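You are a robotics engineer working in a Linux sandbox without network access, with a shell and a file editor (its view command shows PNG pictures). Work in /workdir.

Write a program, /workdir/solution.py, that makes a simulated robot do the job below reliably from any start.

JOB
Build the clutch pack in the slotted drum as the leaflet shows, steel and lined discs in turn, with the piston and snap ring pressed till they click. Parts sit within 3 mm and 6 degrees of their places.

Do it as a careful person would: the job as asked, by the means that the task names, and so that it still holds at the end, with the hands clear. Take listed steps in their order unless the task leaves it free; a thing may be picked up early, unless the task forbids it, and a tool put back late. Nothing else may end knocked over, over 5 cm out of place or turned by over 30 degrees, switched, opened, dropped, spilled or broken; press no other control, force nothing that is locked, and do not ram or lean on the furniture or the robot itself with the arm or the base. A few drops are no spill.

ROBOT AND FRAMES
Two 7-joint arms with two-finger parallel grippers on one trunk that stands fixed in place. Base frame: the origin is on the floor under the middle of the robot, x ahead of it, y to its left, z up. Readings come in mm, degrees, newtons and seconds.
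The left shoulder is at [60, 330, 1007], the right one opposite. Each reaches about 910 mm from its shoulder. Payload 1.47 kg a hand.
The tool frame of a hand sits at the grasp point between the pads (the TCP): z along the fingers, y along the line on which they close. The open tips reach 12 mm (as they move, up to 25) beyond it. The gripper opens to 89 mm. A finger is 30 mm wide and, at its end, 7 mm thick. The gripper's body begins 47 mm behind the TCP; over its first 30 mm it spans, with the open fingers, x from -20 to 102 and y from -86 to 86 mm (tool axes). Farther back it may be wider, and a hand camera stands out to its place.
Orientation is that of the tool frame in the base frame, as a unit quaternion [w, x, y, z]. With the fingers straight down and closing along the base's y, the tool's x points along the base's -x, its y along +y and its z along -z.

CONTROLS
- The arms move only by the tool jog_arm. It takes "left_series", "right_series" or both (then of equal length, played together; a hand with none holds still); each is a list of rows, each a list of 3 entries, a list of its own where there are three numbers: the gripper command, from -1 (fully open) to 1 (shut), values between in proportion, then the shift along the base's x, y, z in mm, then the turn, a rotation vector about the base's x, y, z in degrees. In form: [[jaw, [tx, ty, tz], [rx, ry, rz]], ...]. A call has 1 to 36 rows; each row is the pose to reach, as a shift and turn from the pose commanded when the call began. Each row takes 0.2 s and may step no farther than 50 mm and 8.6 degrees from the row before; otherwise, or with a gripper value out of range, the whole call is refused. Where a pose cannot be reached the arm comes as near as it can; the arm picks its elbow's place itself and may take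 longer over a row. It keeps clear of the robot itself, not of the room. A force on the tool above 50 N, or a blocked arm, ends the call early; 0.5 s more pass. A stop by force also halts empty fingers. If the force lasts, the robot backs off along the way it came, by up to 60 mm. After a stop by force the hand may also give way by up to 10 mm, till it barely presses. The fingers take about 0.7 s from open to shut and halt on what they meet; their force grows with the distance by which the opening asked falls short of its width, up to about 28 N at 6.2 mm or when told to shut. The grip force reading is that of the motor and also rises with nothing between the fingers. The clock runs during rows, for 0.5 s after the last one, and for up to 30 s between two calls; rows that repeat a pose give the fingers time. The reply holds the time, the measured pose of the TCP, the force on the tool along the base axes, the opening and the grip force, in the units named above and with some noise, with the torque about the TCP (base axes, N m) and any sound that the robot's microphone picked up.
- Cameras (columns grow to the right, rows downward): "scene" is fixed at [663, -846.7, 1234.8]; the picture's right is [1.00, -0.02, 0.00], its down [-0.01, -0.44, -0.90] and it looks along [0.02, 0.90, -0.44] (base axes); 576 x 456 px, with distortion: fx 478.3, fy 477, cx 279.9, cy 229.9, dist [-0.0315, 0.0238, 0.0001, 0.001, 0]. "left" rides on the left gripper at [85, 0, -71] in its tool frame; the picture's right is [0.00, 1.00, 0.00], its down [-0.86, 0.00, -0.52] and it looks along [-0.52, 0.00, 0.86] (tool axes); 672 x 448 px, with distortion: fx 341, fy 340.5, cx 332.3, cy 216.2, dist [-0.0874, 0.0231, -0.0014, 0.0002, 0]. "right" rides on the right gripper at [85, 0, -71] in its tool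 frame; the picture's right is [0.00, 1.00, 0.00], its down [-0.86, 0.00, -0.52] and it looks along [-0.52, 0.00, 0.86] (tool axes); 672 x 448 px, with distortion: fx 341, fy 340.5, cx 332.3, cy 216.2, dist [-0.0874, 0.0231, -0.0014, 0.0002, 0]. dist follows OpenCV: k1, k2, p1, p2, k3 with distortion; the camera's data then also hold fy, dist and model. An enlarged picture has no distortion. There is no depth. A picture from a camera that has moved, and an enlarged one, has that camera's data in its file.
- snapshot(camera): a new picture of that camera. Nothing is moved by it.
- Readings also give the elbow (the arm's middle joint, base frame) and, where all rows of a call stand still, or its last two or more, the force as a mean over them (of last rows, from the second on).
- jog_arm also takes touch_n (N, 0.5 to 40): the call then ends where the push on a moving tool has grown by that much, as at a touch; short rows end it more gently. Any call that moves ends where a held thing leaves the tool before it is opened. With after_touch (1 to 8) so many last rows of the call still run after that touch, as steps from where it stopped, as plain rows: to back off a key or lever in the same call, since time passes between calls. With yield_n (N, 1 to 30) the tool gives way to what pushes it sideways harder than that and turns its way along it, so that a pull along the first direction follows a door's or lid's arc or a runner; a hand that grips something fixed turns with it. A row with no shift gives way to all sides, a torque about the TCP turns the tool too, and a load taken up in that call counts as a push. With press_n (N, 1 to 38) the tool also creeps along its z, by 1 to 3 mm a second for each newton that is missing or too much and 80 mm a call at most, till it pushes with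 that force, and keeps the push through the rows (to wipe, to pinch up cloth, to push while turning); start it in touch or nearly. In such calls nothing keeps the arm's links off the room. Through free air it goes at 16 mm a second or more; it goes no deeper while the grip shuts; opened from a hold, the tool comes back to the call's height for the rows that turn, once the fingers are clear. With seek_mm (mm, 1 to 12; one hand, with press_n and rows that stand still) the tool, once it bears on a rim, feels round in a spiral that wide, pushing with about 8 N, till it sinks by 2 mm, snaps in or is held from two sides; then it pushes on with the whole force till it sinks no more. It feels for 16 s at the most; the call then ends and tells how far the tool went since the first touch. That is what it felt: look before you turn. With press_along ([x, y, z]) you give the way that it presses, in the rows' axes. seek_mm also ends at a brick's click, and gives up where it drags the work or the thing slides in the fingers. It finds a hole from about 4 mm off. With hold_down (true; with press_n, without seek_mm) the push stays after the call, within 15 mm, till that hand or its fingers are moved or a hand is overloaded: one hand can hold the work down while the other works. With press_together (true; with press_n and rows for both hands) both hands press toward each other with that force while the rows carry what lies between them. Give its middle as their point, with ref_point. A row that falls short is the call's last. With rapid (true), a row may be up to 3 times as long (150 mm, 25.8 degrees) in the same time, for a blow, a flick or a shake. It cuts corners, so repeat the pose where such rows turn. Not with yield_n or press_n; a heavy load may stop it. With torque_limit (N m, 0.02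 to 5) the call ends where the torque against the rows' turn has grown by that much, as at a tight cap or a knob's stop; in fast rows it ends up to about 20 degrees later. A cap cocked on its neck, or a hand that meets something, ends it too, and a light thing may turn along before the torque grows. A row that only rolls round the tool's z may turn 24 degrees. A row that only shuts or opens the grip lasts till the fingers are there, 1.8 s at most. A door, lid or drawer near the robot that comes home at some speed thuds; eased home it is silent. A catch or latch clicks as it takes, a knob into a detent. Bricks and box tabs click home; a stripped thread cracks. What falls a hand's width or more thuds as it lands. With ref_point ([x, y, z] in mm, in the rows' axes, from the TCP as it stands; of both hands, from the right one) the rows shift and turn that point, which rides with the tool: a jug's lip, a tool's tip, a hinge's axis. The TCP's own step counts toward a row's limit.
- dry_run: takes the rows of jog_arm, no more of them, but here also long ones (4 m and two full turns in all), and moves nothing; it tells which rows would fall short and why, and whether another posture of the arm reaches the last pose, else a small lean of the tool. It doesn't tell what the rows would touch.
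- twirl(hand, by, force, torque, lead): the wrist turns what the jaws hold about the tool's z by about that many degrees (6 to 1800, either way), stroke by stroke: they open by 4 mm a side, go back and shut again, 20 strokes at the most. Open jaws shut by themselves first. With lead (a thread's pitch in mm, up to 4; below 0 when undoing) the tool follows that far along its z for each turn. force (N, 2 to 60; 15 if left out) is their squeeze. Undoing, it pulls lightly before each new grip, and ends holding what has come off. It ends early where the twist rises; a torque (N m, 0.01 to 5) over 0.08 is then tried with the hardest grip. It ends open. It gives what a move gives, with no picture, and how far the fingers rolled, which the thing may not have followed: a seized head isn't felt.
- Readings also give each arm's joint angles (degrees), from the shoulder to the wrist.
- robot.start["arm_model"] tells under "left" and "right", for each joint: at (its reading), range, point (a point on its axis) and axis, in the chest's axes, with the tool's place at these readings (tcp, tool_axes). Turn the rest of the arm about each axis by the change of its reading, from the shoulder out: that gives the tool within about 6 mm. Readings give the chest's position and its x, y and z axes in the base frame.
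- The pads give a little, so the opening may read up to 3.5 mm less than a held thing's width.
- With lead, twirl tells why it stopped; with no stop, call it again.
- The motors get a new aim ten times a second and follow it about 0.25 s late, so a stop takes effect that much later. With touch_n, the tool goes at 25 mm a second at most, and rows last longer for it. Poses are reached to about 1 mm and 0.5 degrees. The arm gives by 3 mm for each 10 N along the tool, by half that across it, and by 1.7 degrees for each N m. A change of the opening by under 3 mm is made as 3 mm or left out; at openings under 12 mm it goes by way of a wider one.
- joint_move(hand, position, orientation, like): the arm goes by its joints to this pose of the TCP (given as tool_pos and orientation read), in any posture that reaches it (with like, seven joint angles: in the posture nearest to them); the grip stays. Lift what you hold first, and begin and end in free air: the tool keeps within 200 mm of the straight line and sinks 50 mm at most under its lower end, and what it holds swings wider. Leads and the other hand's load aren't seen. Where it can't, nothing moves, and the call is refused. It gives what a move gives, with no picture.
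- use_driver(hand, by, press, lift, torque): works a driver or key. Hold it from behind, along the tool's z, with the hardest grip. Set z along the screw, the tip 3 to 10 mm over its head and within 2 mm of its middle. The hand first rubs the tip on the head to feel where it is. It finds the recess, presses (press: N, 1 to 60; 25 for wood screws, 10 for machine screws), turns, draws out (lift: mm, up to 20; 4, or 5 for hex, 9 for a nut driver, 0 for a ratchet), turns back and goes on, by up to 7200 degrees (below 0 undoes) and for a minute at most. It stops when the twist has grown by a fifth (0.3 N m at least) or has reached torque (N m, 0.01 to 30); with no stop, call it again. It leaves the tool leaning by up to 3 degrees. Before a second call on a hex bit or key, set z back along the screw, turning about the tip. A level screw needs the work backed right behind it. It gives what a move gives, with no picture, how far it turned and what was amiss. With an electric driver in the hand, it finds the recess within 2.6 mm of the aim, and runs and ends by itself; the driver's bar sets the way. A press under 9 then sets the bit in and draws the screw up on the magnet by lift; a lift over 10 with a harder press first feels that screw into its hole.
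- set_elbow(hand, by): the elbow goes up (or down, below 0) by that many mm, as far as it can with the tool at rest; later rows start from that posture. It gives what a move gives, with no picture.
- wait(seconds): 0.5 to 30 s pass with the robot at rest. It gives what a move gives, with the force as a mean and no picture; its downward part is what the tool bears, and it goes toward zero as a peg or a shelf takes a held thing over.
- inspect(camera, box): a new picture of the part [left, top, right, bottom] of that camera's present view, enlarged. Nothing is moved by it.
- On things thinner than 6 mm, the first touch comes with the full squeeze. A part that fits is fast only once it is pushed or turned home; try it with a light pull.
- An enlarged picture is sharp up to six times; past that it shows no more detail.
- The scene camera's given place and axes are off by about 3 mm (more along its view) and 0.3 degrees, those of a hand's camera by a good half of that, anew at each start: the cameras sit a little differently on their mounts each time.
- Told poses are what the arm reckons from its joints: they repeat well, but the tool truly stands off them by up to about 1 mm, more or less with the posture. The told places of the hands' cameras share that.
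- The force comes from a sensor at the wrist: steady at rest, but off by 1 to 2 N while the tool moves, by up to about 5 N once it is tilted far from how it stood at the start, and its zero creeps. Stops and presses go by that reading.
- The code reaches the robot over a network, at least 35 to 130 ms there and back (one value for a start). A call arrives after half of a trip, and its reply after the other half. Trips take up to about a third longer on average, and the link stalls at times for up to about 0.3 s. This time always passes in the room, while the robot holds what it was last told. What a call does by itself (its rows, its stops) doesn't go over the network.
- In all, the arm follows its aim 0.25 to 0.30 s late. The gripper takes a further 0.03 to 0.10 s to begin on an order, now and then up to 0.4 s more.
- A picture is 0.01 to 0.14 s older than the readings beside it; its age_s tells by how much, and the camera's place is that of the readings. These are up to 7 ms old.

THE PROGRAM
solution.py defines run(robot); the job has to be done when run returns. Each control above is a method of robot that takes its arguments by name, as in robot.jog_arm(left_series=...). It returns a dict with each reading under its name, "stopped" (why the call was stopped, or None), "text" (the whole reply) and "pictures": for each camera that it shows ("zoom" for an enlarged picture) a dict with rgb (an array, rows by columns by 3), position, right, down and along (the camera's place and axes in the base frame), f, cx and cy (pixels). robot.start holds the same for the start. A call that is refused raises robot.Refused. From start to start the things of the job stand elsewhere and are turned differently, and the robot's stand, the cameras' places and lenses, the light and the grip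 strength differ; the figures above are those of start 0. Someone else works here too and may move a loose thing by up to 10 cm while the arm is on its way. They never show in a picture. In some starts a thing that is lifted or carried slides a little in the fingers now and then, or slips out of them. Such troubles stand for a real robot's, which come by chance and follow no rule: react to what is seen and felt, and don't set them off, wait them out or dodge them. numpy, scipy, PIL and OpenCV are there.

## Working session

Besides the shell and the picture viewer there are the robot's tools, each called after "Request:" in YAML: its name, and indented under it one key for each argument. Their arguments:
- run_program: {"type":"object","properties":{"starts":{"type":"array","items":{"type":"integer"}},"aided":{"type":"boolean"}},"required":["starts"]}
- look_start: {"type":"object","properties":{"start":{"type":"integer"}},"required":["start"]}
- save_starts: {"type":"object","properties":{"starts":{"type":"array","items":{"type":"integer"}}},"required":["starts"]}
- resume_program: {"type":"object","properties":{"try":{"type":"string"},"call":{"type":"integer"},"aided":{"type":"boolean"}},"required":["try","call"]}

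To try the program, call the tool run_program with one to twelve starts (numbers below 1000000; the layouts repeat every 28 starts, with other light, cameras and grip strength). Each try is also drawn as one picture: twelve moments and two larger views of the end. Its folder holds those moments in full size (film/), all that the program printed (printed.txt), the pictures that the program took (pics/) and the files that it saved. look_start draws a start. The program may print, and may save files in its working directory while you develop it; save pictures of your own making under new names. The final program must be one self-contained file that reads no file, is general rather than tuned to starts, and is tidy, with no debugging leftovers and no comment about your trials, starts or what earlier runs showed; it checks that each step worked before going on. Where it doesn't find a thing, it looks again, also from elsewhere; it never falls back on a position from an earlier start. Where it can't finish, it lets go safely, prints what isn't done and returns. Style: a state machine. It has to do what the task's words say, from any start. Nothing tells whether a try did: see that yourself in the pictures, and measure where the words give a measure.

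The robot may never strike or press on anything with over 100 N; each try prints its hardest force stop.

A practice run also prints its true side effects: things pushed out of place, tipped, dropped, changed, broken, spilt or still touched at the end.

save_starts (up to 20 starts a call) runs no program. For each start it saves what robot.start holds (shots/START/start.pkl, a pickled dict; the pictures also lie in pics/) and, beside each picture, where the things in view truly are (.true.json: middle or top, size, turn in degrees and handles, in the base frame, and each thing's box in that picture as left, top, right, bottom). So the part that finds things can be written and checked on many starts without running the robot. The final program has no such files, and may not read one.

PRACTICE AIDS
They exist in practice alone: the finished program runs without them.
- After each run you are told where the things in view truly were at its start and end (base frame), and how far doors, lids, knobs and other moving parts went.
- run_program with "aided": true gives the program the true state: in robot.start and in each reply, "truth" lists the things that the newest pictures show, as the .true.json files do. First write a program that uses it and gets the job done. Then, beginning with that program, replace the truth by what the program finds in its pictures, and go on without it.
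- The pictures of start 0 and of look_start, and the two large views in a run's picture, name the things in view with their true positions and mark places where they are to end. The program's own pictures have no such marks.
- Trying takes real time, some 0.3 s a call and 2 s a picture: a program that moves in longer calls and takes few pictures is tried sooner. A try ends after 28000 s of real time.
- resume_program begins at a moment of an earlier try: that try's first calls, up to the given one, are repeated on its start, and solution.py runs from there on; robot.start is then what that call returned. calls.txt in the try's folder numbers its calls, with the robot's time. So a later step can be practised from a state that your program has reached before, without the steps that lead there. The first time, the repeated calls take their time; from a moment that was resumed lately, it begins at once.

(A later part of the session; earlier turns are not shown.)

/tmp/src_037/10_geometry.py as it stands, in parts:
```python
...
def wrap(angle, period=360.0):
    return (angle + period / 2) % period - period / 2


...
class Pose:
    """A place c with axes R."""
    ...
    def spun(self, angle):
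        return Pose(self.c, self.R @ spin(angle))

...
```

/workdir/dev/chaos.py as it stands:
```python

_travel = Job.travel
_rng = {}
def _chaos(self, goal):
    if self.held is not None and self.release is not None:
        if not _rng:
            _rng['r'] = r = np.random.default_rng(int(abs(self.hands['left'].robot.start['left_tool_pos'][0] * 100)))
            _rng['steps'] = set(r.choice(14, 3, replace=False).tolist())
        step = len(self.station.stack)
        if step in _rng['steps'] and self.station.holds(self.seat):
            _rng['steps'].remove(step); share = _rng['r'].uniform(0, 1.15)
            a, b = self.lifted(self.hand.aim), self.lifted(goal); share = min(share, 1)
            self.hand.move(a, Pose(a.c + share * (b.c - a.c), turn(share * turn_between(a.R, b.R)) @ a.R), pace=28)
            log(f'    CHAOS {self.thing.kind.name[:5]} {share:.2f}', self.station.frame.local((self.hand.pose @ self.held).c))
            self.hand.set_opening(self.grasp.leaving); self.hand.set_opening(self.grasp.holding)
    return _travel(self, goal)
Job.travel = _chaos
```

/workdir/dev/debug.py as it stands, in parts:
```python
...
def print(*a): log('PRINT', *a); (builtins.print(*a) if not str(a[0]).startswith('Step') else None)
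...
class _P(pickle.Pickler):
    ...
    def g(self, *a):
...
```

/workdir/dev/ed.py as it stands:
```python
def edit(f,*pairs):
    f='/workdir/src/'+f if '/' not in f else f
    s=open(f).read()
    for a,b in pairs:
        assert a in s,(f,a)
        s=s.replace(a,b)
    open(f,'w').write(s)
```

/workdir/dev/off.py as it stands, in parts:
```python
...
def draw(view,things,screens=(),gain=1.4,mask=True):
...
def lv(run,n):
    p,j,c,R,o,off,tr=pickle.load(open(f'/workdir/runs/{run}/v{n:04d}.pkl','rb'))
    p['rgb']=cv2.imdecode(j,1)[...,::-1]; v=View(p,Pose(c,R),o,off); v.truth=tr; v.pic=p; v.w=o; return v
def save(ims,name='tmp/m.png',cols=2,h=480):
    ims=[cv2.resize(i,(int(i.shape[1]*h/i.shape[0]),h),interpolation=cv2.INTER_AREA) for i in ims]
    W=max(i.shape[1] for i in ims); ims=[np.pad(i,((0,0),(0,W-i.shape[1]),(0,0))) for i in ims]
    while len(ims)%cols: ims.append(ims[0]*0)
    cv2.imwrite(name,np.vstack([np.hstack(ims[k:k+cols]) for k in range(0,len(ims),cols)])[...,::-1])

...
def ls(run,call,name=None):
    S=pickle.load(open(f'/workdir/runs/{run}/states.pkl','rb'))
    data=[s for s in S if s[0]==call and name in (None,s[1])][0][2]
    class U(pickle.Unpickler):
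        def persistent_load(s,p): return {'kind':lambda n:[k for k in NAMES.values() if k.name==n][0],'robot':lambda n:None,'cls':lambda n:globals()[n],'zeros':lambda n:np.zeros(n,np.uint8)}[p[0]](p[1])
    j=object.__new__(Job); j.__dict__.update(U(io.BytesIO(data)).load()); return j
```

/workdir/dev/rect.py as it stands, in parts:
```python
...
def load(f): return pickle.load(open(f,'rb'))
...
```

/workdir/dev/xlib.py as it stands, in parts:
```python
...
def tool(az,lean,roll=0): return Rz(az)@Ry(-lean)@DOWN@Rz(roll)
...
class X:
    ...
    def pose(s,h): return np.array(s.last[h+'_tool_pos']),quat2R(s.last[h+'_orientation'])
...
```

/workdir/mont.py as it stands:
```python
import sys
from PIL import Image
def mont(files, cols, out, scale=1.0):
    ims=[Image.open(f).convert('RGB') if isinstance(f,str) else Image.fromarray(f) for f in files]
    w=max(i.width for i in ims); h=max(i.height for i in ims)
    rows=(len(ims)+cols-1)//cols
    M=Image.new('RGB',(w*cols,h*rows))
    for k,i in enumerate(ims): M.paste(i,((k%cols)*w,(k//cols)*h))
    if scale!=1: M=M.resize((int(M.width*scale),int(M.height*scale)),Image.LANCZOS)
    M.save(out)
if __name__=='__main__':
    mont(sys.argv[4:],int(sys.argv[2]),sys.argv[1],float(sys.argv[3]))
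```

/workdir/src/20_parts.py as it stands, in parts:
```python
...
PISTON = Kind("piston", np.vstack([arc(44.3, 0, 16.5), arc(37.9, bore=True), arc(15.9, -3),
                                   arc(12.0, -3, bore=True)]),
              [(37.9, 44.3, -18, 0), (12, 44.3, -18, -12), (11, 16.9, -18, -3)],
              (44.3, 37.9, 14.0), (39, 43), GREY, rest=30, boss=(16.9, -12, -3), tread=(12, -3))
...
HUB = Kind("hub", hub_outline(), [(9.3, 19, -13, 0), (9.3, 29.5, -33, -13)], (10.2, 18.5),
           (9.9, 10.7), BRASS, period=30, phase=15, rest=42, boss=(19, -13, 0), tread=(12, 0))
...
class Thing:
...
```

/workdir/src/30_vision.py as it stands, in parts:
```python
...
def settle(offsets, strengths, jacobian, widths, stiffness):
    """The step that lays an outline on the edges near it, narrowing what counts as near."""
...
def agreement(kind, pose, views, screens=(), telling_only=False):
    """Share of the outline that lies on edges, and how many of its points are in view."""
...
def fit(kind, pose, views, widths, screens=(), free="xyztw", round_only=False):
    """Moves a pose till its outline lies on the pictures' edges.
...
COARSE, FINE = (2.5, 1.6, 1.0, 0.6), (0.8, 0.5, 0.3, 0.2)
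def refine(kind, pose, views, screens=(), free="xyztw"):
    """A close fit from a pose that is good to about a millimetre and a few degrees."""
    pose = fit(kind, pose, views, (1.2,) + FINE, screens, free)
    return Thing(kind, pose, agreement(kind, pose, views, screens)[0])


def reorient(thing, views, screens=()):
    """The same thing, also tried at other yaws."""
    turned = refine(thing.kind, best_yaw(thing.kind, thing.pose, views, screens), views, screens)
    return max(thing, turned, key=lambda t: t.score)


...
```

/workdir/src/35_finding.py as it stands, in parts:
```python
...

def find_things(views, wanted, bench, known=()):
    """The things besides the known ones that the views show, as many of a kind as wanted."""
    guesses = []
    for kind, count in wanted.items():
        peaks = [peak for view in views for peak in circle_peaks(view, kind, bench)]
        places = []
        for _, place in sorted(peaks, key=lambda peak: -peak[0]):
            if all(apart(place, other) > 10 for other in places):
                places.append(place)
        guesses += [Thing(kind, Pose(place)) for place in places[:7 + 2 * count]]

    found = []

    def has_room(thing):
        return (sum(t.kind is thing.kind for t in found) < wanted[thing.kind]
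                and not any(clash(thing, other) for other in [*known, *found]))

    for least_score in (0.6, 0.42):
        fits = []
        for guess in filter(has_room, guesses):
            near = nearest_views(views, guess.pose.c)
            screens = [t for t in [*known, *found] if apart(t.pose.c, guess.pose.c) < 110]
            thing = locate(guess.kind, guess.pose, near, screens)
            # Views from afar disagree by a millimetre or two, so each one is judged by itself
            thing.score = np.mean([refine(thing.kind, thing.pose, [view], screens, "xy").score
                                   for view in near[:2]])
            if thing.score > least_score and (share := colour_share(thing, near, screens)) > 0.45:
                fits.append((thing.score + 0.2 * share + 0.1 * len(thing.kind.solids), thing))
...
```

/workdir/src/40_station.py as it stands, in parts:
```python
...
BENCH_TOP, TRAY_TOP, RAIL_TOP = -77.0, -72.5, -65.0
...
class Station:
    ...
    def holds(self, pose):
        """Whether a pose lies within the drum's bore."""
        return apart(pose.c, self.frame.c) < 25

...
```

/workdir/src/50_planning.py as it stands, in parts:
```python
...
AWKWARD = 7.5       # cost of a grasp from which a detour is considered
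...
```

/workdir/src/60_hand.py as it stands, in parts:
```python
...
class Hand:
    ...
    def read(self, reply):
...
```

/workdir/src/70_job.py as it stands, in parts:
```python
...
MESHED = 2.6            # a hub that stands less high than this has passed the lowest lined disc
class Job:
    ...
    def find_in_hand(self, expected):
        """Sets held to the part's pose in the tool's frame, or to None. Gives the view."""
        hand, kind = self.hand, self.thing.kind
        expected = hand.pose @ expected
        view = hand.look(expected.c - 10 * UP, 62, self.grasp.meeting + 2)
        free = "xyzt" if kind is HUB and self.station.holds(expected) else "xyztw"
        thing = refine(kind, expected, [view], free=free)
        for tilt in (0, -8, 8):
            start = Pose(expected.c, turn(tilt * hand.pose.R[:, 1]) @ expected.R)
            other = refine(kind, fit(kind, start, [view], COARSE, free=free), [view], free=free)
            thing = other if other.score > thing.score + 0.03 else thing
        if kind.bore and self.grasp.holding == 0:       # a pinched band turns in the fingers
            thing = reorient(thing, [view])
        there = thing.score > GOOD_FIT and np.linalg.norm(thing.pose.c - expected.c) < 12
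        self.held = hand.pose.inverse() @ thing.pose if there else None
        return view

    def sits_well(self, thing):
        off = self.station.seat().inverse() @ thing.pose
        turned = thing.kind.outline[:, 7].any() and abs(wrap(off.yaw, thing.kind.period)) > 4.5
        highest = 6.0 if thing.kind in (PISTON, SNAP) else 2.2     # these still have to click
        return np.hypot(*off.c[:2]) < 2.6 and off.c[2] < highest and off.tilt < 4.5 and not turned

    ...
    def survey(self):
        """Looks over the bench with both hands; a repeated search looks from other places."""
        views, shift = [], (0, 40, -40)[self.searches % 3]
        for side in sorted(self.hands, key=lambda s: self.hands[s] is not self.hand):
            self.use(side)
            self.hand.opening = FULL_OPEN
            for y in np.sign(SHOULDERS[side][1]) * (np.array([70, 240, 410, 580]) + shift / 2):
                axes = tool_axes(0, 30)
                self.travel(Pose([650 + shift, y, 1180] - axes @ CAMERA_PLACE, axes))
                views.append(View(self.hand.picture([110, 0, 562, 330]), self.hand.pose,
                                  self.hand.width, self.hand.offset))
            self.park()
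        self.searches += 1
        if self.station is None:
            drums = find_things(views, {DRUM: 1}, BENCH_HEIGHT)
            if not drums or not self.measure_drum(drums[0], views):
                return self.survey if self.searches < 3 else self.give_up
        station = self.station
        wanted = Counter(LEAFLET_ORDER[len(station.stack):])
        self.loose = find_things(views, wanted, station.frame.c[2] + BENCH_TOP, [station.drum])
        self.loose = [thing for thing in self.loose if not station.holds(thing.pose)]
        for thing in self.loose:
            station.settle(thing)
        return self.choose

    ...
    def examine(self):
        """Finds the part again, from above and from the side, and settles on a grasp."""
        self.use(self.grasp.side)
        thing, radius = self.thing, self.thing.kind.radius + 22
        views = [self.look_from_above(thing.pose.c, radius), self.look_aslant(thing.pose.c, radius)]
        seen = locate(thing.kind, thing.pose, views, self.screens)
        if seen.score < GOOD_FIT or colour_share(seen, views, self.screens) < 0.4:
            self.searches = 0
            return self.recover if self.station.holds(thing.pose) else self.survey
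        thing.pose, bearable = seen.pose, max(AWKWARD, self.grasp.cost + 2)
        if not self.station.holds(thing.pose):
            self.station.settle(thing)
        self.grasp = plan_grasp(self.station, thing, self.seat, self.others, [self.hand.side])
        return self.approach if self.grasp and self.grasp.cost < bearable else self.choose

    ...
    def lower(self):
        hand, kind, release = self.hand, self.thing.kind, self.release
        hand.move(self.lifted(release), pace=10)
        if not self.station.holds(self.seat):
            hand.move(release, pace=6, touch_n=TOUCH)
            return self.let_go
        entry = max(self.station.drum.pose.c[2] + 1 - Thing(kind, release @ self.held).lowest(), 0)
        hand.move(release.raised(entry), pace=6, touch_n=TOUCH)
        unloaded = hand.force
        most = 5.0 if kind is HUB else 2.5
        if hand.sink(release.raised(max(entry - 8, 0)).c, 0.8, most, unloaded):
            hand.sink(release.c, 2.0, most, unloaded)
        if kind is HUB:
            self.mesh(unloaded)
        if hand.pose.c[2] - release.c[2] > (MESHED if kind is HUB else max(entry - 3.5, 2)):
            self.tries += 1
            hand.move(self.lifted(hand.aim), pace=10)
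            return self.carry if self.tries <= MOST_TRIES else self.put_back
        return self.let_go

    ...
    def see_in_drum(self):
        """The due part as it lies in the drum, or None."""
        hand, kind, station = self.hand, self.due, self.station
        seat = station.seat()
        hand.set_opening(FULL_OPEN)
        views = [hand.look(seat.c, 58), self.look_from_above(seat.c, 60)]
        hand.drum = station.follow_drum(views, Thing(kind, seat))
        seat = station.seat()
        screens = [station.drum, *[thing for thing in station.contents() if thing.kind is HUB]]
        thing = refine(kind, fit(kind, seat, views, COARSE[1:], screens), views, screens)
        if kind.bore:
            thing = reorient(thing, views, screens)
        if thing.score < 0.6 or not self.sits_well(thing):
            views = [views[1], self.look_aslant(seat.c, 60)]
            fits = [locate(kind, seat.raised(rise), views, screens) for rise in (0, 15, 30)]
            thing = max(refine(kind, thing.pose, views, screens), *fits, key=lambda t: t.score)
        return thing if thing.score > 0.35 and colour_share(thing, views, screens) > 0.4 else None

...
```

```bash
cd /workdir && cat > /tmp/t.py <<'E'
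exec(open('/workdir/dev/off.py').read())
res={}
ims=[]
for run in [r.split('/')[-1] for a in ('036','037','041') for r in sorted(glob.glob(f'runs/{a}_start*'))]:
    S=pickle.load(open(f'runs/{run}/states.pkl','rb'))
    for c,name,_ in S:
        if name not in ('lower','let_go') or c<400: continue
        j=ls(run,c,name)
        if j.thing.kind is not HUB or not j.station.holds(j.seat) or name!='lower' or not os.path.exists(f'runs/{run}/v{c:04d}.pkl'): continue
        v=lv(run,c); tr=[u for u in v.truth if 'hub' in u['name']][0]['yaw']+15
        p=v.tool@j.held; row=[]
        t=refine(HUB,p,[v]); row.append(wrap(t.pose.yaw-tr,30))
        for a in (0,7,-11):
            t=reorient(refine(HUB,p.spun(a),[v],free='xyzt'),[v]); row.append(wrap(t.pose.yaw-tr,30))
        base=Pose(p.c,p.R).spun(wrap(tr-p.yaw,30))
        sc=[agreement(HUB,base.spun(a),[v],(),True)[0] for a in range(-14,16,2)]
        print(run[4:],np.round(row).astype(int),f'{sc[7]:.2f} {max(sc[:5]+sc[10:]):.2f}',end=' | ')
        if len(ims)<2: ims.append(draw(v,[Thing(HUB,base)]))
save(ims,h=420)
E
python3 /tmp/t.py
```

```text
start1 [0 0 0 0] 0.61 0.29 | start10 [0 0 0 0] 0.46 0.28 | start11 [0 0 0 0] 0.46 0.29 | start12 [-1 -1 -1 -1] 0.40 0.27 | start13 [0 0 0 0] 0.51 0.25 | start2 [0 0 0 0] 0.46 0.30 | start3 [0 0 0 0] 0.50 0.34 | start5 [0 0 0 0] 0.56 0.34 | start7 [0 0 0 0] 0.51 0.31 | start8 [0 0 0 0] 0.48 0.25 | start1009 [0 0 0 0] 0.66 0.29 | start1010 [0 0 0 0] 0.51 0.26 | start1016 [0 0 0 0] 0.45 0.32 | start28 [0 0 0 0] 0.66 0.38 | start31 [0 0 0 0] 0.46 0.29 | start32 [0 0 0 0] 0.49 0.29 | start33 [0 0 0 0] 0.50 0.31 | start34 [0 0 0 0] 0.54 0.31 | start34 [0 0 0 0] 0.34 0.26 | start37 [0 0 0 0] 0.50 0.26 | start38 [0 0 0 0] 0.47 0.27 | start38 [0 0 0 0] 0.49 0.29 | start39 [0 0 0 0] 0.52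 0.31 | start56 [0 0 0 0] 0.64 0.31 | start57 [0 0 0 0] 0.64 0.35 | start58 [0 0 0 0] 0.51 0.31 | start59 [-1 -1 -1 -1] 0.42 0.28 | start60 [0 0 0 0] 0.48 0.25 | start61 [0 0 0 0] 0.51 0.25 | start62 [0 0 0 0] 0.45 0.27 | start63 [0 0 0 0] 0.51 0.29 | start64 [0 0 0 0] 0.44 0.29 | start65 [0 0 0 0] 0.49 0.28 | start67 [0 0 0 0] 0.55 0.30 | 
```

View /workdir/tmp/m.png

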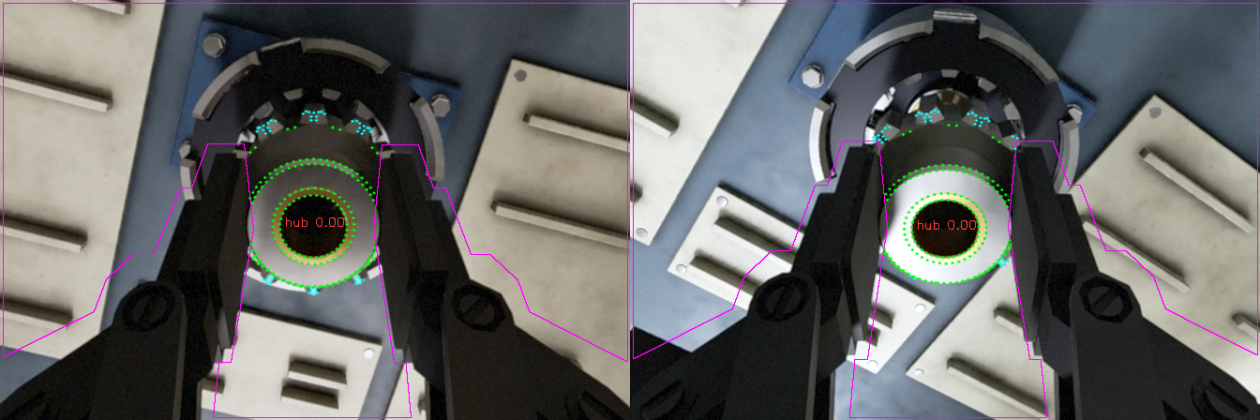

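```bash
cd /workdir && cat > /tmp/e3.py <<'E'
import sys; sys.path.insert(0,'/workdir/dev')
from ed import edit
edit('30_vision.py',("    return max(thing, turned, key=lambda t: t.score)\n","    return turned if turned.score > thing.score + 0.01 else thing\n"))
edit('35_finding.py',
("def find_things(views, wanted, bench, known=()):","def find_things(views, wanted, bench, known=(), faint=None):"),
('''as many of a kind as wanted."""''','''as many of a kind as wanted.

    If none of the kind named as faint is found, a poor fit of it counts too.
    """'''),
('''    for least_score in (0.6, 0.42):
        fits = []
''','''    for least_score in (0.6, 0.42, 0.28):
        if least_score < 0.4:
            guesses = [g for g in guesses if g.kind is faint and all(t.kind is not faint for t in found)]
        fits = []
'''))
edit('70_job.py',
('''        free = "xyzt" if kind is HUB and self.station.holds(expected) else "xyztw"
        thing = refine(kind, expected, [view], free=free)
''','''        thing = refine(kind, expected, [view])
'''),
("other = refine(kind, fit(kind, start, [view], COARSE, free=free), [view], free=free)","other = refine(kind, fit(kind, start, [view], COARSE), [view])"),
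('''        if kind.bore and self.grasp.holding == 0:       # a pinched band turns in the fingers
            thing = reorient(thing, [view])
''','''        thing = reorient(thing, [view])
'''),
('''        if kind.bore:
            thing = reorient(thing, views, screens)
''','''        thing = reorient(thing, views, screens)
'''),
("thing.kind.period)) > 4.5","thing.kind.period)) > 4"),
("station.frame.c[2] + BENCH_TOP, [station.drum])","station.frame.c[2] + BENCH_TOP, [station.drum],\n                                 self.due if self.searches > 1 else None)"),
('''        if hand.pose.c[2] - release.c[2] > (MESHED if kind is HUB else max(entry - 3.5, 2)):
''','''        if hand.pose.c[2] - release.c[2] > (MESHED if kind in (PISTON, HUB) else max(entry - 3.5, 2)):
'''),
('''        thing.pose, bearable = seen.pose, max(AWKWARD, self.grasp.cost + 2)
        if not self.station.holds(thing.pose):
            self.station.settle(thing)
''','''        bearable = max(AWKWARD, self.grasp.cost + 2)
        shifted = np.linalg.norm(seen.pose.c - thing.pose.c) > 4
        thing.pose, thing.score = seen.pose, seen.score
        if not self.station.holds(thing.pose):
            self.station.settle(thing)
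        if shifted and not self.station.holds(self.seat):       # a detour may not be needed now
            return self.choose
'''))
E
python3 /tmp/e3.py; bash dev/build.sh chaos.py
```

```text
1681 /workdir/solution.py
```

Request:
run_program:
  starts: [84,85,86,89,92,94,96,97]
  aided: true

```text
start 84: the program ran to its end; ended at 978 s after 655 calls; force stops 0; side effects: none; picture: runs/043_start84/film.png
truly, at the start (base frame, mm): return spring pack middle [591.0, 77.0, 766.0], turned -91.0 degrees; needle thrust race middle [590.0, 8.0, 764.0], turned -90.0 degrees; lugged steel disc middle [606.0, 198.0, 763.0], turned -65.0 degrees; lined disc middle [643.0, -90.0, 763.0], turned -87.0 degrees; lugged steel disc middle [765.0, 189.0, 763.0], turned -65.0 degrees; lined disc middle [759.0, -99.0, 763.0], turned -100.0 degrees; lugged steel disc middle [620.0, 330.0, 763.0], turned -54.0 degrees; lined disc middle [644.0, -202.0, 760.0], turned -85.0 degrees; lugged steel disc middle [755.0, 330.0, 763.0], turned -62.0 degrees; lined disc middle [755.0, -230.0, 763.0], turned -92.0 degrees; thick backing disc middle [599.0, 470.0, 764.0], turned -57.0 degrees; splined hub middle [677.0, -329.0, 776.0], turned 40.0 degrees; apply piston middle [713.0, 430.0, 769.0], turned -125.0 degrees; snap ring middle [620.0, -360.0, 767.0], turned -89.0 degrees; slotted drum middle [745.0, 50.0, 791.0], turned -90.0 degrees
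truly, at the end (base frame, mm): return spring pack middle [745.0, 50.0, 789.0], turned -90.0 degrees; needle thrust race middle [745.0, 50.0, 796.0], turned -31.0 degrees; lugged steel disc middle [745.0, 50.0, 798.0], turned -90.0 degrees; lined disc middle [745.0, 49.0, 805.0], turned -29.0 degrees; lugged steel disc middle [746.0, 50.0, 813.0], turned -90.0 degrees; lined disc middle [745.0, 50.0, 801.0], turned -90.0 degrees; lugged steel disc middle [745.0, 50.0, 808.0], turned -90.0 degrees; lined disc middle [745.0, 50.0, 810.0], turned -150.0 degrees; lugged steel disc middle [745.0, 49.0, 803.0], turned -89.0 degrees; lined disc middle [747.0, -18.0, 790.0], turned -73.0 degrees; thick backing disc middle [599.0, 470.0, 764.0], turned -57.0 degrees; splined hub middle [678.0, -152.0, 770.0], turned -60.0 degrees; apply piston middle [745.0, 50.0, 788.0], turned -167.0 degrees; snap ring middle [619.0, -360.0, 763.0], turned -90.0 degrees
Not done: lined disc, backing disc, hub, snap ring.

start 85: the program ran to its end; ended at 973 s after 656 calls; force stops 0; side effects: none; picture: runs/043_start85/film.png
truly, at the start (base frame, mm): return spring pack middle [590.0, 88.0, 766.0], turned -90.0 degrees; needle thrust race middle [590.0, 8.0, 764.0], turned -90.0 degrees; lugged steel disc middle [620.0, 200.0, 763.0], turned -57.0 degrees; lined disc middle [627.0, -90.0, 763.0], turned -91.0 degrees; lugged steel disc middle [765.0, 185.0, 763.0], turned -62.0 degrees; lined disc middle [753.0, -120.0, 763.0], turned -93.0 degrees; lugged steel disc middle [619.0, 330.0, 770.0], turned -55.0 degrees; lined disc middle [619.0, -204.0, 763.0], turned -88.0 degrees; lugged steel disc middle [755.0, 330.0, 763.0], turned -62.0 degrees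; lined disc middle [752.0, -241.0, 763.0], turned -96.0 degrees; thick backing disc middle [602.0, 477.0, 762.0], turned -58.0 degrees; splined hub middle [750.0, -393.0, 778.0], turned 28.0 degrees; apply piston middle [576.0, 328.0, 770.0], turned 151.0 degrees; snap ring middle [617.0, -323.0, 760.0], turned -91.0 degrees
truly, at the end (base frame, mm): return spring pack middle [745.0, 50.0, 789.0], turned -90.0 degrees; needle thrust race middle [745.0, 49.0, 796.0], turned -32.0 degrees; lugged steel disc middle [745.0, 49.0, 803.0], turned -90.0 degrees; lined disc middle [745.0, 49.0, 801.0], turned -90.0 degrees; lugged steel disc middle [745.0, 49.0, 798.0], turned -90.0 degrees; lined disc middle [755.0, -21.0, 789.0], turned -75.0 degrees; lugged steel disc middle [745.0, 50.0, 813.0], turned -90.0 degrees; lined disc middle [745.0, 50.0, 805.0], turned -90.0 degrees; lugged steel disc middle [745.0, 50.0, 808.0], turned -90.0 degrees; lined disc middle [745.0, 49.0, 810.0], turned -90.0 degrees; thick backing disc middle [602.0, 477.0, 762.0], turned -58.0 degrees; splined hub middle [590.0, 87.0, 778.0], turned 61.0 degrees; apply piston middle [745.0, 49.0, 788.0], turned 131.0 degrees; snap ring middle [617.0, -323.0, 760.0], turned -91.0 degrees
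Not done: lined disc, backing disc, hub, snap ring.

start 86: the program ran to its end; ended at 1056 s after 752 calls; force stops 0; side effects: none; picture: runs/043_start86/film.png
truly, at the start (base frame, mm): return spring pack middle [585.0, -20.0, 766.0], turned -93.0 degrees; needle thrust race middle [590.0, -92.0, 764.0], turned -90.0 degrees; lugged steel disc middle [620.0, 100.0, 763.0], turned -57.0 degrees; lined disc middle [617.0, -204.0, 763.0], turned -87.0 degrees; lugged steel disc middle [769.0, 87.0, 763.0], turned -64.0 degrees; lined disc middle [759.0, -211.0, 763.0], turned -96.0 degrees; lugged steel disc middle [620.0, 230.0, 763.0], turned -54.0 degrees; lined disc middle [619.0, -339.0, 763.0], turned -87.0 degrees; lugged steel disc middle [755.0, 230.0, 763.0], turned -62.0 degrees; lined disc middle [756.0, -329.0, 763.0], turned -92.0 degrees; thick backing disc middle [619.0, 374.0, 764.0], turned -73.0 degrees; splined hub middle [646.0, -438.0, 781.0], turned 179.0 degrees; apply piston middle [733.0, 304.0, 772.0], turned -41.0 degrees; snap ring middle [620.0, -460.0, 763.0], turned -90.0 degrees
truly, at the end (base frame, mm): return spring pack middle [745.0, -50.0, 789.0], turned -95.0 degrees; needle thrust race middle [745.0, -50.0, 796.0], turned -148.0 degrees; lugged steel disc middle [745.0, -50.0, 803.0], turned -90.0 degrees; lined disc middle [745.0, -50.0, 805.0], turned -90.0 degrees; lugged steel disc middle [745.0, -50.0, 798.0], turned -90.0 degrees; lined disc middle [746.0, -51.0, 801.0], turned 180.0 degrees; lugged steel disc middle [745.0, -50.0, 813.0], turned -90.0 degrees; lined disc middle [745.0, -50.0, 815.0], turned -60.0 degrees; lugged steel disc middle [745.0, -51.0, 808.0], turned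 -90.0 degrees; lined disc middle [746.0, -51.0, 810.0], turned -90.0 degrees; thick backing disc middle [744.0, -51.0, 818.0], turned -90.0 degrees; splined hub middle [745.0, -51.0, 814.0], turned -150.0 degrees; apply piston middle [745.0, -50.0, 788.0], turned -63.0 degrees; snap ring middle [745.0, -50.0, 822.0], turned -90.0 degrees

start 89: the program ran to its end; ended at 908 s after 676 calls; force stops 0; side effects: none; picture: runs/043_start89/film.png
truly, at the start (base frame, mm): return spring pack middle [590.0, 36.0, 766.0], turned -94.0 degrees; needle thrust race middle [590.0, -42.0, 764.0], turned -90.0 degrees; lugged steel disc middle [620.0, 150.0, 763.0], turned -57.0 degrees; lined disc middle [624.0, -160.0, 763.0], turned -92.0 degrees; lugged steel disc middle [773.0, 131.0, 761.0], turned -61.0 degrees; lined disc middle [755.0, -150.0, 763.0], turned -95.0 degrees; lugged steel disc middle [618.0, 279.0, 763.0], turned -53.0 degrees; lined disc middle [619.0, -272.0, 763.0], turned -90.0 degrees; lugged steel disc middle [755.0, 280.0, 763.0], turned -62.0 degrees; lined disc middle [750.0, -313.0, 762.0], turned -99.0 degrees; thick backing disc middle [621.0, 426.0, 764.0], turned -60.0 degrees; splined hub middle [625.0, -471.0, 775.0], turned -111.0 degrees; apply piston middle [630.0, 271.0, 773.0], turned -159.0 degrees; snap ring middle [622.0, -423.0, 773.0], turned -90.0 degrees
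truly, at the end (base frame, mm): return spring pack middle [744.0, 0.0, 789.0], turned -98.0 degrees; needle thrust race middle [745.0, 0.0, 796.0], turned -32.0 degrees; lugged steel disc middle [745.0, 0.0, 803.0], turned -90.0 degrees; lined disc middle [707.0, -55.0, 808.0], turned -89.0 degrees; lugged steel disc middle [745.0, -1.0, 798.0], turned -30.0 degrees; lined disc middle [744.0, -1.0, 801.0], turned -90.0 degrees; lugged steel disc middle [618.0, 279.0, 763.0], turned -53.0 degrees; lined disc middle [735.0, 14.0, 829.0], turned -67.0 degrees; lugged steel disc middle [755.0, 280.0, 763.0], turned -62.0 degrees; lined disc middle [755.0, -280.0, 763.0], turned -2.0 degrees; thick backing disc middle [621.0, 426.0, 764.0], turned -60.0 degrees; splined hub middle [625.0, -471.0, 775.0], turned -111.0 degrees; apply piston middle [745.0, 0.0, 788.0], turned -168.0 degrees; snap ring middle [622.0, -423.0, 773.0], turned -90.0 degrees
Not done: lined disc, steel disc, lined disc, steel disc, lined disc, backing disc, hub, snap ring.

start 92: the program ran to its end; ended at 742 s after 579 calls; force stops 0; side effects: none; picture: runs/043_start92/film.png
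truly, at the start (base frame, mm): return spring pack middle [598.0, -129.0, 765.0], turned -91.0 degrees; needle thrust race middle [590.0, -192.0, 764.0], turned -90.0 degrees; lugged steel disc middle [607.0, 3.0, 763.0], turned -52.0 degrees; lined disc middle [620.0, -300.0, 763.0], turned -87.0 degrees; lugged steel disc middle [773.0, -19.0, 761.0], turned -68.0 degrees; lined disc middle [729.0, -319.0, 762.0], turned -95.0 degrees; lugged steel disc middle [620.0, 130.0, 763.0], turned -54.0 degrees; lined disc middle [620.0, -430.0, 763.0], turned -84.0 degrees; lugged steel disc middle [754.0, 130.0, 763.0], turned -62.0 degrees; lined disc middle [757.0, -437.0, 763.0], turned -92.0 degrees; thick backing disc middle [636.0, 274.0, 762.0], turned -65.0 degrees; splined hub middle [710.0, -323.0, 777.0], turned 9.0 degrees; apply piston middle [766.0, 153.0, 773.0], turned 91.0 degrees; snap ring middle [620.0, -557.0, 763.0], turned -92.0 degrees; slotted drum middle [745.0, -150.0, 791.0], turned -90.0 degrees
truly, at the end (base frame, mm): return spring pack middle [746.0, -151.0, 788.0], turned -82.0 degrees; needle thrust race middle [745.0, -150.0, 796.0], turned -148.0 degrees; lugged steel disc middle [726.0, -127.0, 828.0], turned -35.0 degrees; lined disc middle [744.0, -151.0, 801.0], turned -90.0 degrees; lugged steel disc middle [744.0, -150.0, 798.0], turned -30.0 degrees; lined disc middle [729.0, -319.0, 762.0], turned -95.0 degrees; lugged steel disc middle [620.0, 130.0, 763.0], turned -54.0 degrees; lined disc middle [620.0, -430.0, 763.0], turned -84.0 degrees; lugged steel disc middle [619.0, -299.0, 763.0], turned -90.0 degrees; lined disc middle [757.0, -437.0, 763.0], turned -92.0 degrees; thick backing disc middle [636.0, 274.0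, 762.0], turned -65.0 degrees; splined hub middle [710.0, -323.0, 777.0], turned 9.0 degrees; apply piston middle [745.0, -151.0, 788.0], turned 61.0 degrees; snap ring middle [620.0, -557.0, 763.0], turned -92.0 degrees; slotted drum middle [745.0, -150.0, 791.0], turned -90.0 degrees
Not done: steel disc, lined disc, steel disc, lined disc, steel disc, lined disc, backing disc, hub, snap ring.

start 94: the program ran to its end; ended at 884 s after 659 calls; force stops 0; side effects: none; picture: runs/043_start94/film.png
truly, at the start (base frame, mm): return spring pack middle [597.0, -16.0, 766.0], turned -93.0 degrees; needle thrust race middle [588.0, -88.0, 764.0], turned -89.0 degrees; lugged steel disc middle [620.0, 100.0, 763.0], turned -57.0 degrees; lined disc middle [616.0, -215.0, 763.0], turned -91.0 degrees; lugged steel disc middle [768.0, 84.0, 762.0], turned -67.0 degrees; lined disc middle [751.0, -196.0, 763.0], turned -92.0 degrees; lugged steel disc middle [620.0, 230.0, 763.0], turned -54.0 degrees; lined disc middle [617.0, -325.0, 763.0], turned -85.0 degrees; lugged steel disc middle [755.0, 230.0, 763.0], turned -62.0 degrees; lined disc middle [761.0, -332.0, 763.0], turned -101.0 degrees; thick backing disc middle [599.0, 362.0, 764.0], turned -60.0 degrees; splined hub middle [688.0, -343.0, 770.0], turned -36.0 degrees; apply piston middle [786.0, 315.0, 772.0], turned 91.0 degrees; snap ring middle [628.0, -476.0, 762.0], turned -90.0 degrees; slotted drum middle [745.0, -50.0, 791.0], turned -90.0 degrees
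truly, at the end (base frame, mm): return spring pack middle [744.0, -50.0, 789.0], turned -92.0 degrees; lugged steel disc middle [745.0, -50.0, 803.0], turned -90.0 degrees; lined disc middle [745.0, -50.0, 805.0], turned -90.0 degrees; lugged steel disc middle [745.0, -50.0, 798.0], turned -30.0 degrees; lined disc middle [745.0, -50.0, 801.0], turned -90.0 degrees; lugged steel disc middle [745.0, -50.0, 813.0], turned -91.0 degrees; lined disc middle [745.0, -50.0, 815.0], turned -90.0 degrees; lugged steel disc middle [745.0, -50.0, 808.0], turned -90.0 degrees; lined disc middle [745.0, -50.0, 810.0], turned -90.0 degrees; thick backing disc middle [745.0, -50.0, 818.0], turned -151.0 degrees; splined hub middle [745.0, -50.0, 814.0], turned 1.0 degrees; apply piston middle [745.0, -50.0, 788.0], turned 61.0 degrees; snap ring middle [745.0, -50.0, 822.0], turned -90.0 degrees

start 96: the program ran to its end; ended at 1091 s after 697 calls; force stops 0; side effects: none; picture: runs/043_start96/film.png
truly, at the start (base frame, mm): return spring pack middle [593.0, -28.0, 766.0], turned -94.0 degrees; needle thrust race middle [590.0, -92.0, 764.0], turned -90.0 degrees; lugged steel disc middle [620.0, 100.0, 763.0], turned -57.0 degrees; lined disc middle [619.0, -199.0, 773.0], turned -84.0 degrees; lugged steel disc middle [755.0, 100.0, 763.0], turned -65.0 degrees; lined disc middle [752.0, -189.0, 763.0], turned -93.0 degrees; lugged steel disc middle [618.0, 238.0, 763.0], turned -41.0 degrees; lined disc middle [617.0, -328.0, 763.0], turned -87.0 degrees; lugged steel disc middle [755.0, 230.0, 763.0], turned -62.0 degrees; lined disc middle [754.0, -311.0, 763.0], turned -92.0 degrees; thick backing disc middle [604.0, 367.0, 764.0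], turned -54.0 degrees; splined hub middle [571.0, -213.0, 775.0], turned -83.0 degrees; apply piston middle [590.0, 246.0, 773.0], turned -65.0 degrees; snap ring middle [673.0, -444.0, 760.0], turned -85.0 degrees; slotted drum middle [745.0, -50.0, 791.0], turned -90.0 degrees
truly, at the end (base frame, mm): return spring pack middle [745.0, -51.0, 789.0], turned -97.0 degrees; needle thrust race middle [745.0, -51.0, 796.0], turned -147.0 degrees; lugged steel disc middle [746.0, -50.0, 803.0], turned -90.0 degrees; lined disc middle [746.0, -50.0, 815.0], turned -90.0 degrees; lugged steel disc middle [745.0, -50.0, 798.0], turned -90.0 degrees; lined disc middle [745.0, -50.0, 801.0], turned -90.0 degrees; lugged steel disc middle [745.0, -51.0, 813.0], turned -90.0 degrees; lined disc middle [746.0, -50.0, 810.0], turned -60.0 degrees; lugged steel disc middle [745.0, -50.0, 808.0], turned -90.0 degrees; lined disc middle [746.0, -50.0, 805.0], turned -90.0 degrees; thick backing disc middle [745.0, -50.0, 818.0], turned -90.0 degrees; splined hub middle [731.0, -50.0, 840.0], turned -85.0 degrees; apply piston middle [745.0, -50.0, 788.0], turned -90.0 degrees; snap ring middle [673.0, -444.0, 760.0], turned -85.0 degrees
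Not done: hub, snap ring.

start 97: the program ran to its end; ended at 1167 s after 797 calls; force stops 0; side effects: none; picture: runs/043_start97/film.png
truly, at the start (base frame, mm): return spring pack middle [590.0, -12.0, 766.0], turned -90.0 degrees; needle thrust race middle [590.0, -92.0, 764.0], turned -90.0 degrees; lugged steel disc middle [599.0, 99.0, 763.0], turned -61.0 degrees; lined disc middle [618.0, -207.0, 763.0], turned -81.0 degrees; lugged steel disc middle [764.0, 86.0, 763.0], turned -63.0 degrees; lined disc middle [759.0, -204.0, 763.0], turned -91.0 degrees; lugged steel disc middle [620.0, 230.0, 763.0], turned -54.0 degrees; lined disc middle [625.0, -318.0, 763.0], turned -93.0 degrees; lugged steel disc middle [755.0, 230.0, 763.0], turned -62.0 degrees; lined disc middle [755.0, -341.0, 763.0], turned -92.0 degrees; thick backing disc middle [603.0, 362.0, 764.0], turned -49.0 degrees; splined hub middle [759.0, -557.0, 766.0], turned 89.0 degrees; apply piston middle [754.0, 245.0, 773.0], turned -164.0 degrees; snap ring middle [624.0, -466.0, 763.0], turned -88.0 degrees
truly, at the end (base frame, mm): return spring pack middle [744.0, -50.0, 789.0], turned -99.0 degrees; needle thrust race middle [744.0, -50.0, 796.0], turned -29.0 degrees; lugged steel disc middle [745.0, -50.0, 803.0], turned -30.0 degrees; lined disc middle [745.0, -50.0, 805.0], turned -60.0 degrees; lugged steel disc middle [745.0, -50.0, 798.0], turned -30.0 degrees; lined disc middle [745.0, -50.0, 801.0], turned -90.0 degrees; lugged steel disc middle [745.0, -49.0, 813.0], turned -90.0 degrees; lined disc middle [744.0, -50.0, 815.0], turned -90.0 degrees; lugged steel disc middle [745.0, -50.0, 808.0], turned -90.0 degrees; lined disc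 middle [745.0, -50.0, 810.0], turned -90.0 degrees; thick backing disc middle [745.0, -50.0, 818.0], turned -90.0 degrees; splined hub middle [744.0, -50.0, 814.0], turned 120.0 degrees; apply piston middle [745.0, -50.0, 788.0], turned 172.0 degrees; snap ring middle [745.0, -49.0, 822.0], turned -88.0 degrees
```

```bash
cd /workdir && python3 dev/sum.py 043 | sed 's/off:[^ ]* //g' | cut -c1-420; python3 - <<'E'
import cv2,glob,numpy as np
exec(open('/workdir/dev/off.py').read())
ims=[]
for run,k in (('043_start84',-1),('043_start89',-1),('043_start92',-1),('043_start96',-1)):
    S=pickle.load(open(f'runs/{run}/states.pkl','rb'))
    c=[s[0] for s in S if s[1]=='recover']; c=c[{'043_start84':-1,'043_start89':0,'043_start92':-1,'043_start96':-1}[run]]
    ns=sorted(int(f[-8:-4]) for f in glob.glob(f'runs/{run}/v*.pkl')); n=[n for n in ns if n>c][1]
    ims.append(draw(lv(run,n),[],mask=False))
save(ims,h=300,cols=4)
E
```

```text
043_start84 steps 10 CHAOS:pisto0.58#47 NOTHELD:piston9/12#47 recover#52 survey#59 survey#470 CHAOS:lined0.74#532 NOTHELD:lined21/8#532 recover#537 survey#544 NOTHELD:hub0/12#574 recover#576 survey#583 survey#601 survey#619 survey#637 give_up#655
043_start85 steps 10 CHAOS:lined0.60#259 NOTHELD:lined21/8#259 recover#264 survey#271 CHAOS:steel0.32#486 NOTHELD:steel27/5#486 recover#491 survey#498 survey#548 aside:hub survey#583 survey#602 survey#620 survey#638 give_up#656
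043_start86 steps 14 CHAOS:pisto0.14#45 NOTHELD:piston21/12#45 recover#50 survey#57 CHAOS:lined0.15#287 NOTHELD:lined12/5#287 recover#292 survey#299 CHAOS:steel0.48#519 NOTHELD:steel27/5#519 recover#524 survey#531 mesh0s
043_start89 steps 6 check>choose#204 nudge#204 recover#208 CHAOS:lined0.81#351 NOTHELD:lined15/6#351 recover#356 survey#363 check>choose#427 survey#480 approach>choose#504 survey#508 RELOWER#552 SLID:lined15/6#552[1,0,1,6,-3,0] RELOWER#567 RELOWER#582 RELOWER#596 RELOWER#612 RELOWER#625 RELOWER#640 RELOWER#658 put_back#671 aside:lined give_up#675
043_start92 steps 5 aside:piston CHAOS:steel0.85#307 NOTHELD:steel30/5#307 recover#312 survey#319 check>choose#382 RELOWER#405 SLID:steel3/6#405[1,0,2,0,0,0] RELOWER#418 RELOWER#432 RELOWER#448 RELOWER#467 RELOWER#482 RELOWER#497 RELOWER#515 RELOWER#533 RELOWER#547 RELOWER#560 put_back#573 aside:steel give_up#578
043_start94 steps 14 SLID:thrust9/7#168[0,2,2,2,0,0] CHAOS:steel1.00#369 NOTHELD:steel27/5#369 recover#374 CHAOS:lined1.00#392 NOTHELD:lined12/5#392 recover#397 CHAOS:lined0.20#448 NOTHELD:lined12/5#448 recover#453 survey#460 mesh12s
043_start96 steps 12 CHAOS:pisto0.22#45 NOTHELD:piston18/12#45 recover#50 survey#57 survey#476 CHAOS:steel1.00#505 NOTHELD:steel27/5#505 recover#510 aside:hub CHAOS:hub0.90#612 NOTHELD:hub12/12#612 recover#617 survey#624 survey#643 survey#661 survey#679 give_up#697
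043_start97 steps 14 RELOWER#71 SLID:piston21/11#71[0,0,0,0,-7,0] put_back#73 aside:piston NOTHELD:spring9/8#174 recover#176 survey#183 CHAOS:steel0.06#297 NOTHELD:steel27/5#297 recover#302 survey#309 CHAOS:lined1.00#381 NOTHELD:lined12/5#381 recover#386 CHAOS:steel0.52#402 NOTHELD:steel27/5#402 recover#407 survey#414 NOTHELD:steel33/5#438 take>choose#446 mesh0s SLID:snap24/5#752[0,-1,-1,-4,1,-2]
```

View /workdir/tmp/m.png

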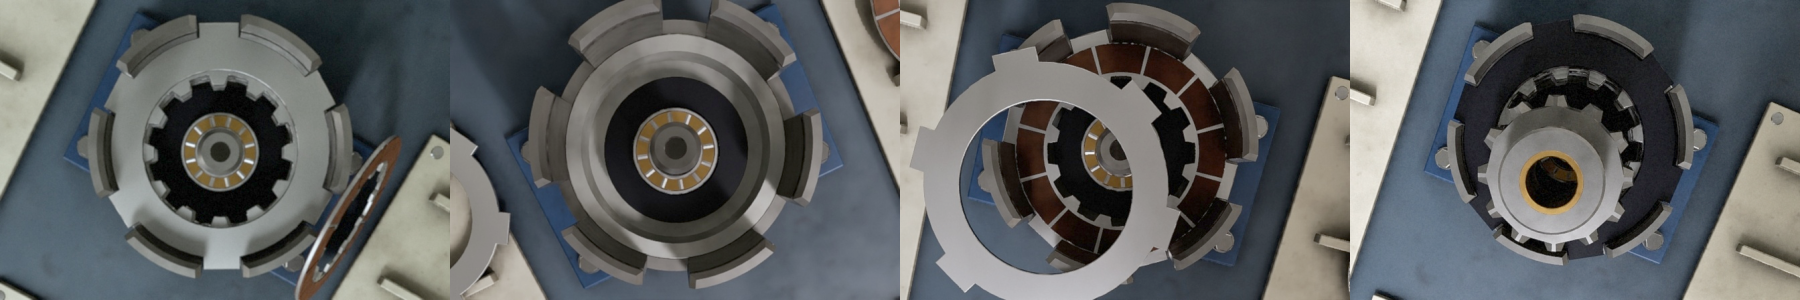

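```bash
cd /workdir && f(){ grep -B$3 -A$4 -m1 "$2" runs/$1/log.txt | cut -c1-170 | grep -v "drum\|cpu\|take$\|choose$\|approach$\|close "; echo; }; f 043_start84 "^#576.*recover" 11 0; f 043_start97 "^#176.*recover" 10 0; f 043_start97 "^#71.*carry" 16 3;  f 043_start97 "^#446.*choose" 11 0; f 043_start89 "^#204.*nudge" 16 8 | grep -v "^   #"; f 043_start97 "^#752" 3 12 | grep -v "^   #"
```

```text
#563 t=802 examine
    hub [ 700.4 -331.7  788. ] t0.6 y-3.9 s0.52 TRUE [700.0, -331.0, 770.0] t0 y41 err [ 0.4 -0.5  1.5] r lean 0 depth 12 w38 cost 0.7 dir -4
   #571 r touch_n 700.3 -332.0 799.7 F -0.3 0.4 0.1 w 46.3 g 0.1 
   #572 r 700.4 -331.9 799.9 F 0.3 0.6 0.1 w 37.9 g 27.8 
    held [ 1.  -0.   0.4] [-0.9 -0.3 -0.6] s0.68 tilt 0.4 yaw -3.9 TRUE [700.0, -331.0, 798.0] t0 y41 err [ 1.9 -0.2  1.7]
#574 t=826 carry
   #575 r 666.6 -205.1 885.8 F -0.2 -0.3 -0.7 w 0.0 g 22.9 {'stopped': 'in row 13 (right hand): the held thing left the tool; the commanded pose is now the measured one'}
    NOT HELD TRUE [678.0, -152.0, 770.0] t180 y-60 err [-10.4 -52.9  87.7]
#576 t=830 recover

   #171 r touch_n 586.9 -12.7 785.5 F 0.2 -0.8 0.3 w 66.9 g 0.2 
   #172 r 586.8 -12.8 785.6 F 0.6 -0.7 0.3 w 58.7 g 27.2 
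    held [-0.6  0.1 -0.8] [0.2 1.4 0.2] s0.69 tilt 1.4 yaw 0.4 TRUE [590.0, -11.0, 794.0] t0 y-90 err [-0.7  0.2 -0.8]
#174 t=286 carry
   #175 r 587.3 -12.9 866.4 F -0.2 -0.2 -0.5 w 0.0 g 22.1 {'stopped': 'in row 4 (right hand): the held thing left the tool; the commanded pose is now the measured one'}
    NOT HELD TRUE [590.0, -12.0, 766.0] t0 y-97 err [-0.2  0.2 80. ]
#176 t=288 recover

   #42 l touch_n 753.2 245.1 799.6 F -0.3 0.3 0.5 w 42.0 g 0.1 
   #43 l 753.3 245.1 799.9 F -0.3 0.8 0.6 w 34.0 g 28.1 
    held [-0.3 -0.  -0.5] [ 0.4 -0.1 -0.2] s0.75 tilt 0.6 yaw -0.2 TRUE [753.0, 245.0, 801.0] t0 y-164 err [ 0.4 -0.2 -0.1]
#45 t=105 carry
    held [-0.2  0.3 -1.3] [-0.7  0.1 -0.2] s0.75 tilt 1.0 yaw -19.6 TRUE [745.0, -51.0, 849.0] t1 y-179 err [ 0.4  0.1 -0.4]
    drop 0.0 dir -30 to [744.5 -50.4 815.6]
#47 t=110 lower
   #49 l touch_n 744.7 -50.7 864.5 F 0.1 0.2 -0.9 w 33.6 g 27.8 
   #55 l 744.8 -50.8 860.9 F -0.7 0.6 -0.4 w 33.6 g 28.2 
   #56 l 744.9 -50.6 860.4 F -1.2 1.5 1.1 w 33.6 g 27.7 
   #57 l 744.3 -50.2 859.0 F -0.3 0.6 0.1 w 33.6 g 27.9 
   #59 l 744.1 -50.2 858.2 F -2.0 1.0 0.6 w 33.6 g 27.7 
   #61 l 743.4 -50.3 857.7 F -0.1 0.8 -1.3 w 33.6 g 28.2 
   #65 l 743.7 -50.1 851.6 F -0.4 0.8 2.6 w 33.6 g 28.0 
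   #69 l 743.7 -50.1 851.2 F -0.1 0.5 3.3 w 33.6 g 27.9 
#71 t=134 carry
    held [-0.4  0.2 -1. ] [-1.2 -6.7 -0.2] s0.77 tilt 6.8 yaw -19.6 TRUE [745.0, -51.0, 850.0] t7 y-178 err [ 1.2 -0.4 -0.2]
#73 t=136 put_back

#432 t=672 examine
    steel  [667.1  26.5 762. ] t9.2 y-17.9 s0.71 TRUE [668.0, 26.0, 759.0] t9 y-78 err [-0.8  0.6  1.9] r lean 33 depth 5 w47 cost 2.6 dir 27
   #440 r touch_n 664.9 21.9 783.7 F 0.2 0.2 0.1 w 41.2 g 0.0 
   #441 r 665.0 21.9 783.5 F 1.1 0.2 -0.5 w 54.7 g 0.1 
    NOT HELD TRUE [666.0, 28.0, 759.0] t9 y-75 err [ 1.  -1.  29.7]
   #444 r touch_n 665.0 21.5 785.3 F 0.6 0.0 1.3 w 55.3 g 0.0 
   #445 r 664.9 21.0 785.5 F 1.8 -0.6 2.1 w 41.6 g 0.8 

    drop 5.0 dir -24 to [740.8   1.2 824.6]
#170 t=270 lower
#196 t=294 let_go
#198 t=297 check
    seen thrust [746.   -0.8 798.6] t1.1 y-79.2 s0.73 [ 0.4 -0.2  0.7] TRUE [745.0, -1.0, 796.0] t0 y-34 err [1.  0.2 0.6]
#204 t=302 nudge
#208 t=314 recover
#209 t=316 check
    seen thrust [745.   -0.3 799.1] t3.7 y-76.5 s0.76 [-0.6  0.2  1.1] TRUE [745.0, 0.0, 796.0] t0 y-32 err [ 0.1 -0.1  1.1]
#213 t=319 step_done

    held [-0.4 -1.3 -0.1] [-0.4  1.2 -2.6] s0.76 tilt 0.8 yaw -89.6 TRUE [622.0, -466.0, 790.0] t0 y-90 err [0.4 0.3 0.7]
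#752 t=1103 carry
    held [-0.1 -2.6 -0.8] [-4.   1.9 -4.5] s0.77 tilt 3.7 yaw -91.7 TRUE [742.0, -49.0, 843.0] t3 y-92 err [ 0.3 -0.2  0.5]
    drop 6.0 dir 6 to [740.9  -8.5 850.3]
#754 t=1110 lower
#758 t=1115 let_go
#760 t=1117 check
    seen snap r [744.5 -49.  824.6] t0.6 y-87.9 s0.85 [0.1 0.5 3.4] TRUE [745.0, -49.0, 823.0] t0 y-88 err [-0.5 -0.   0.6]
#764 t=1121 press
```

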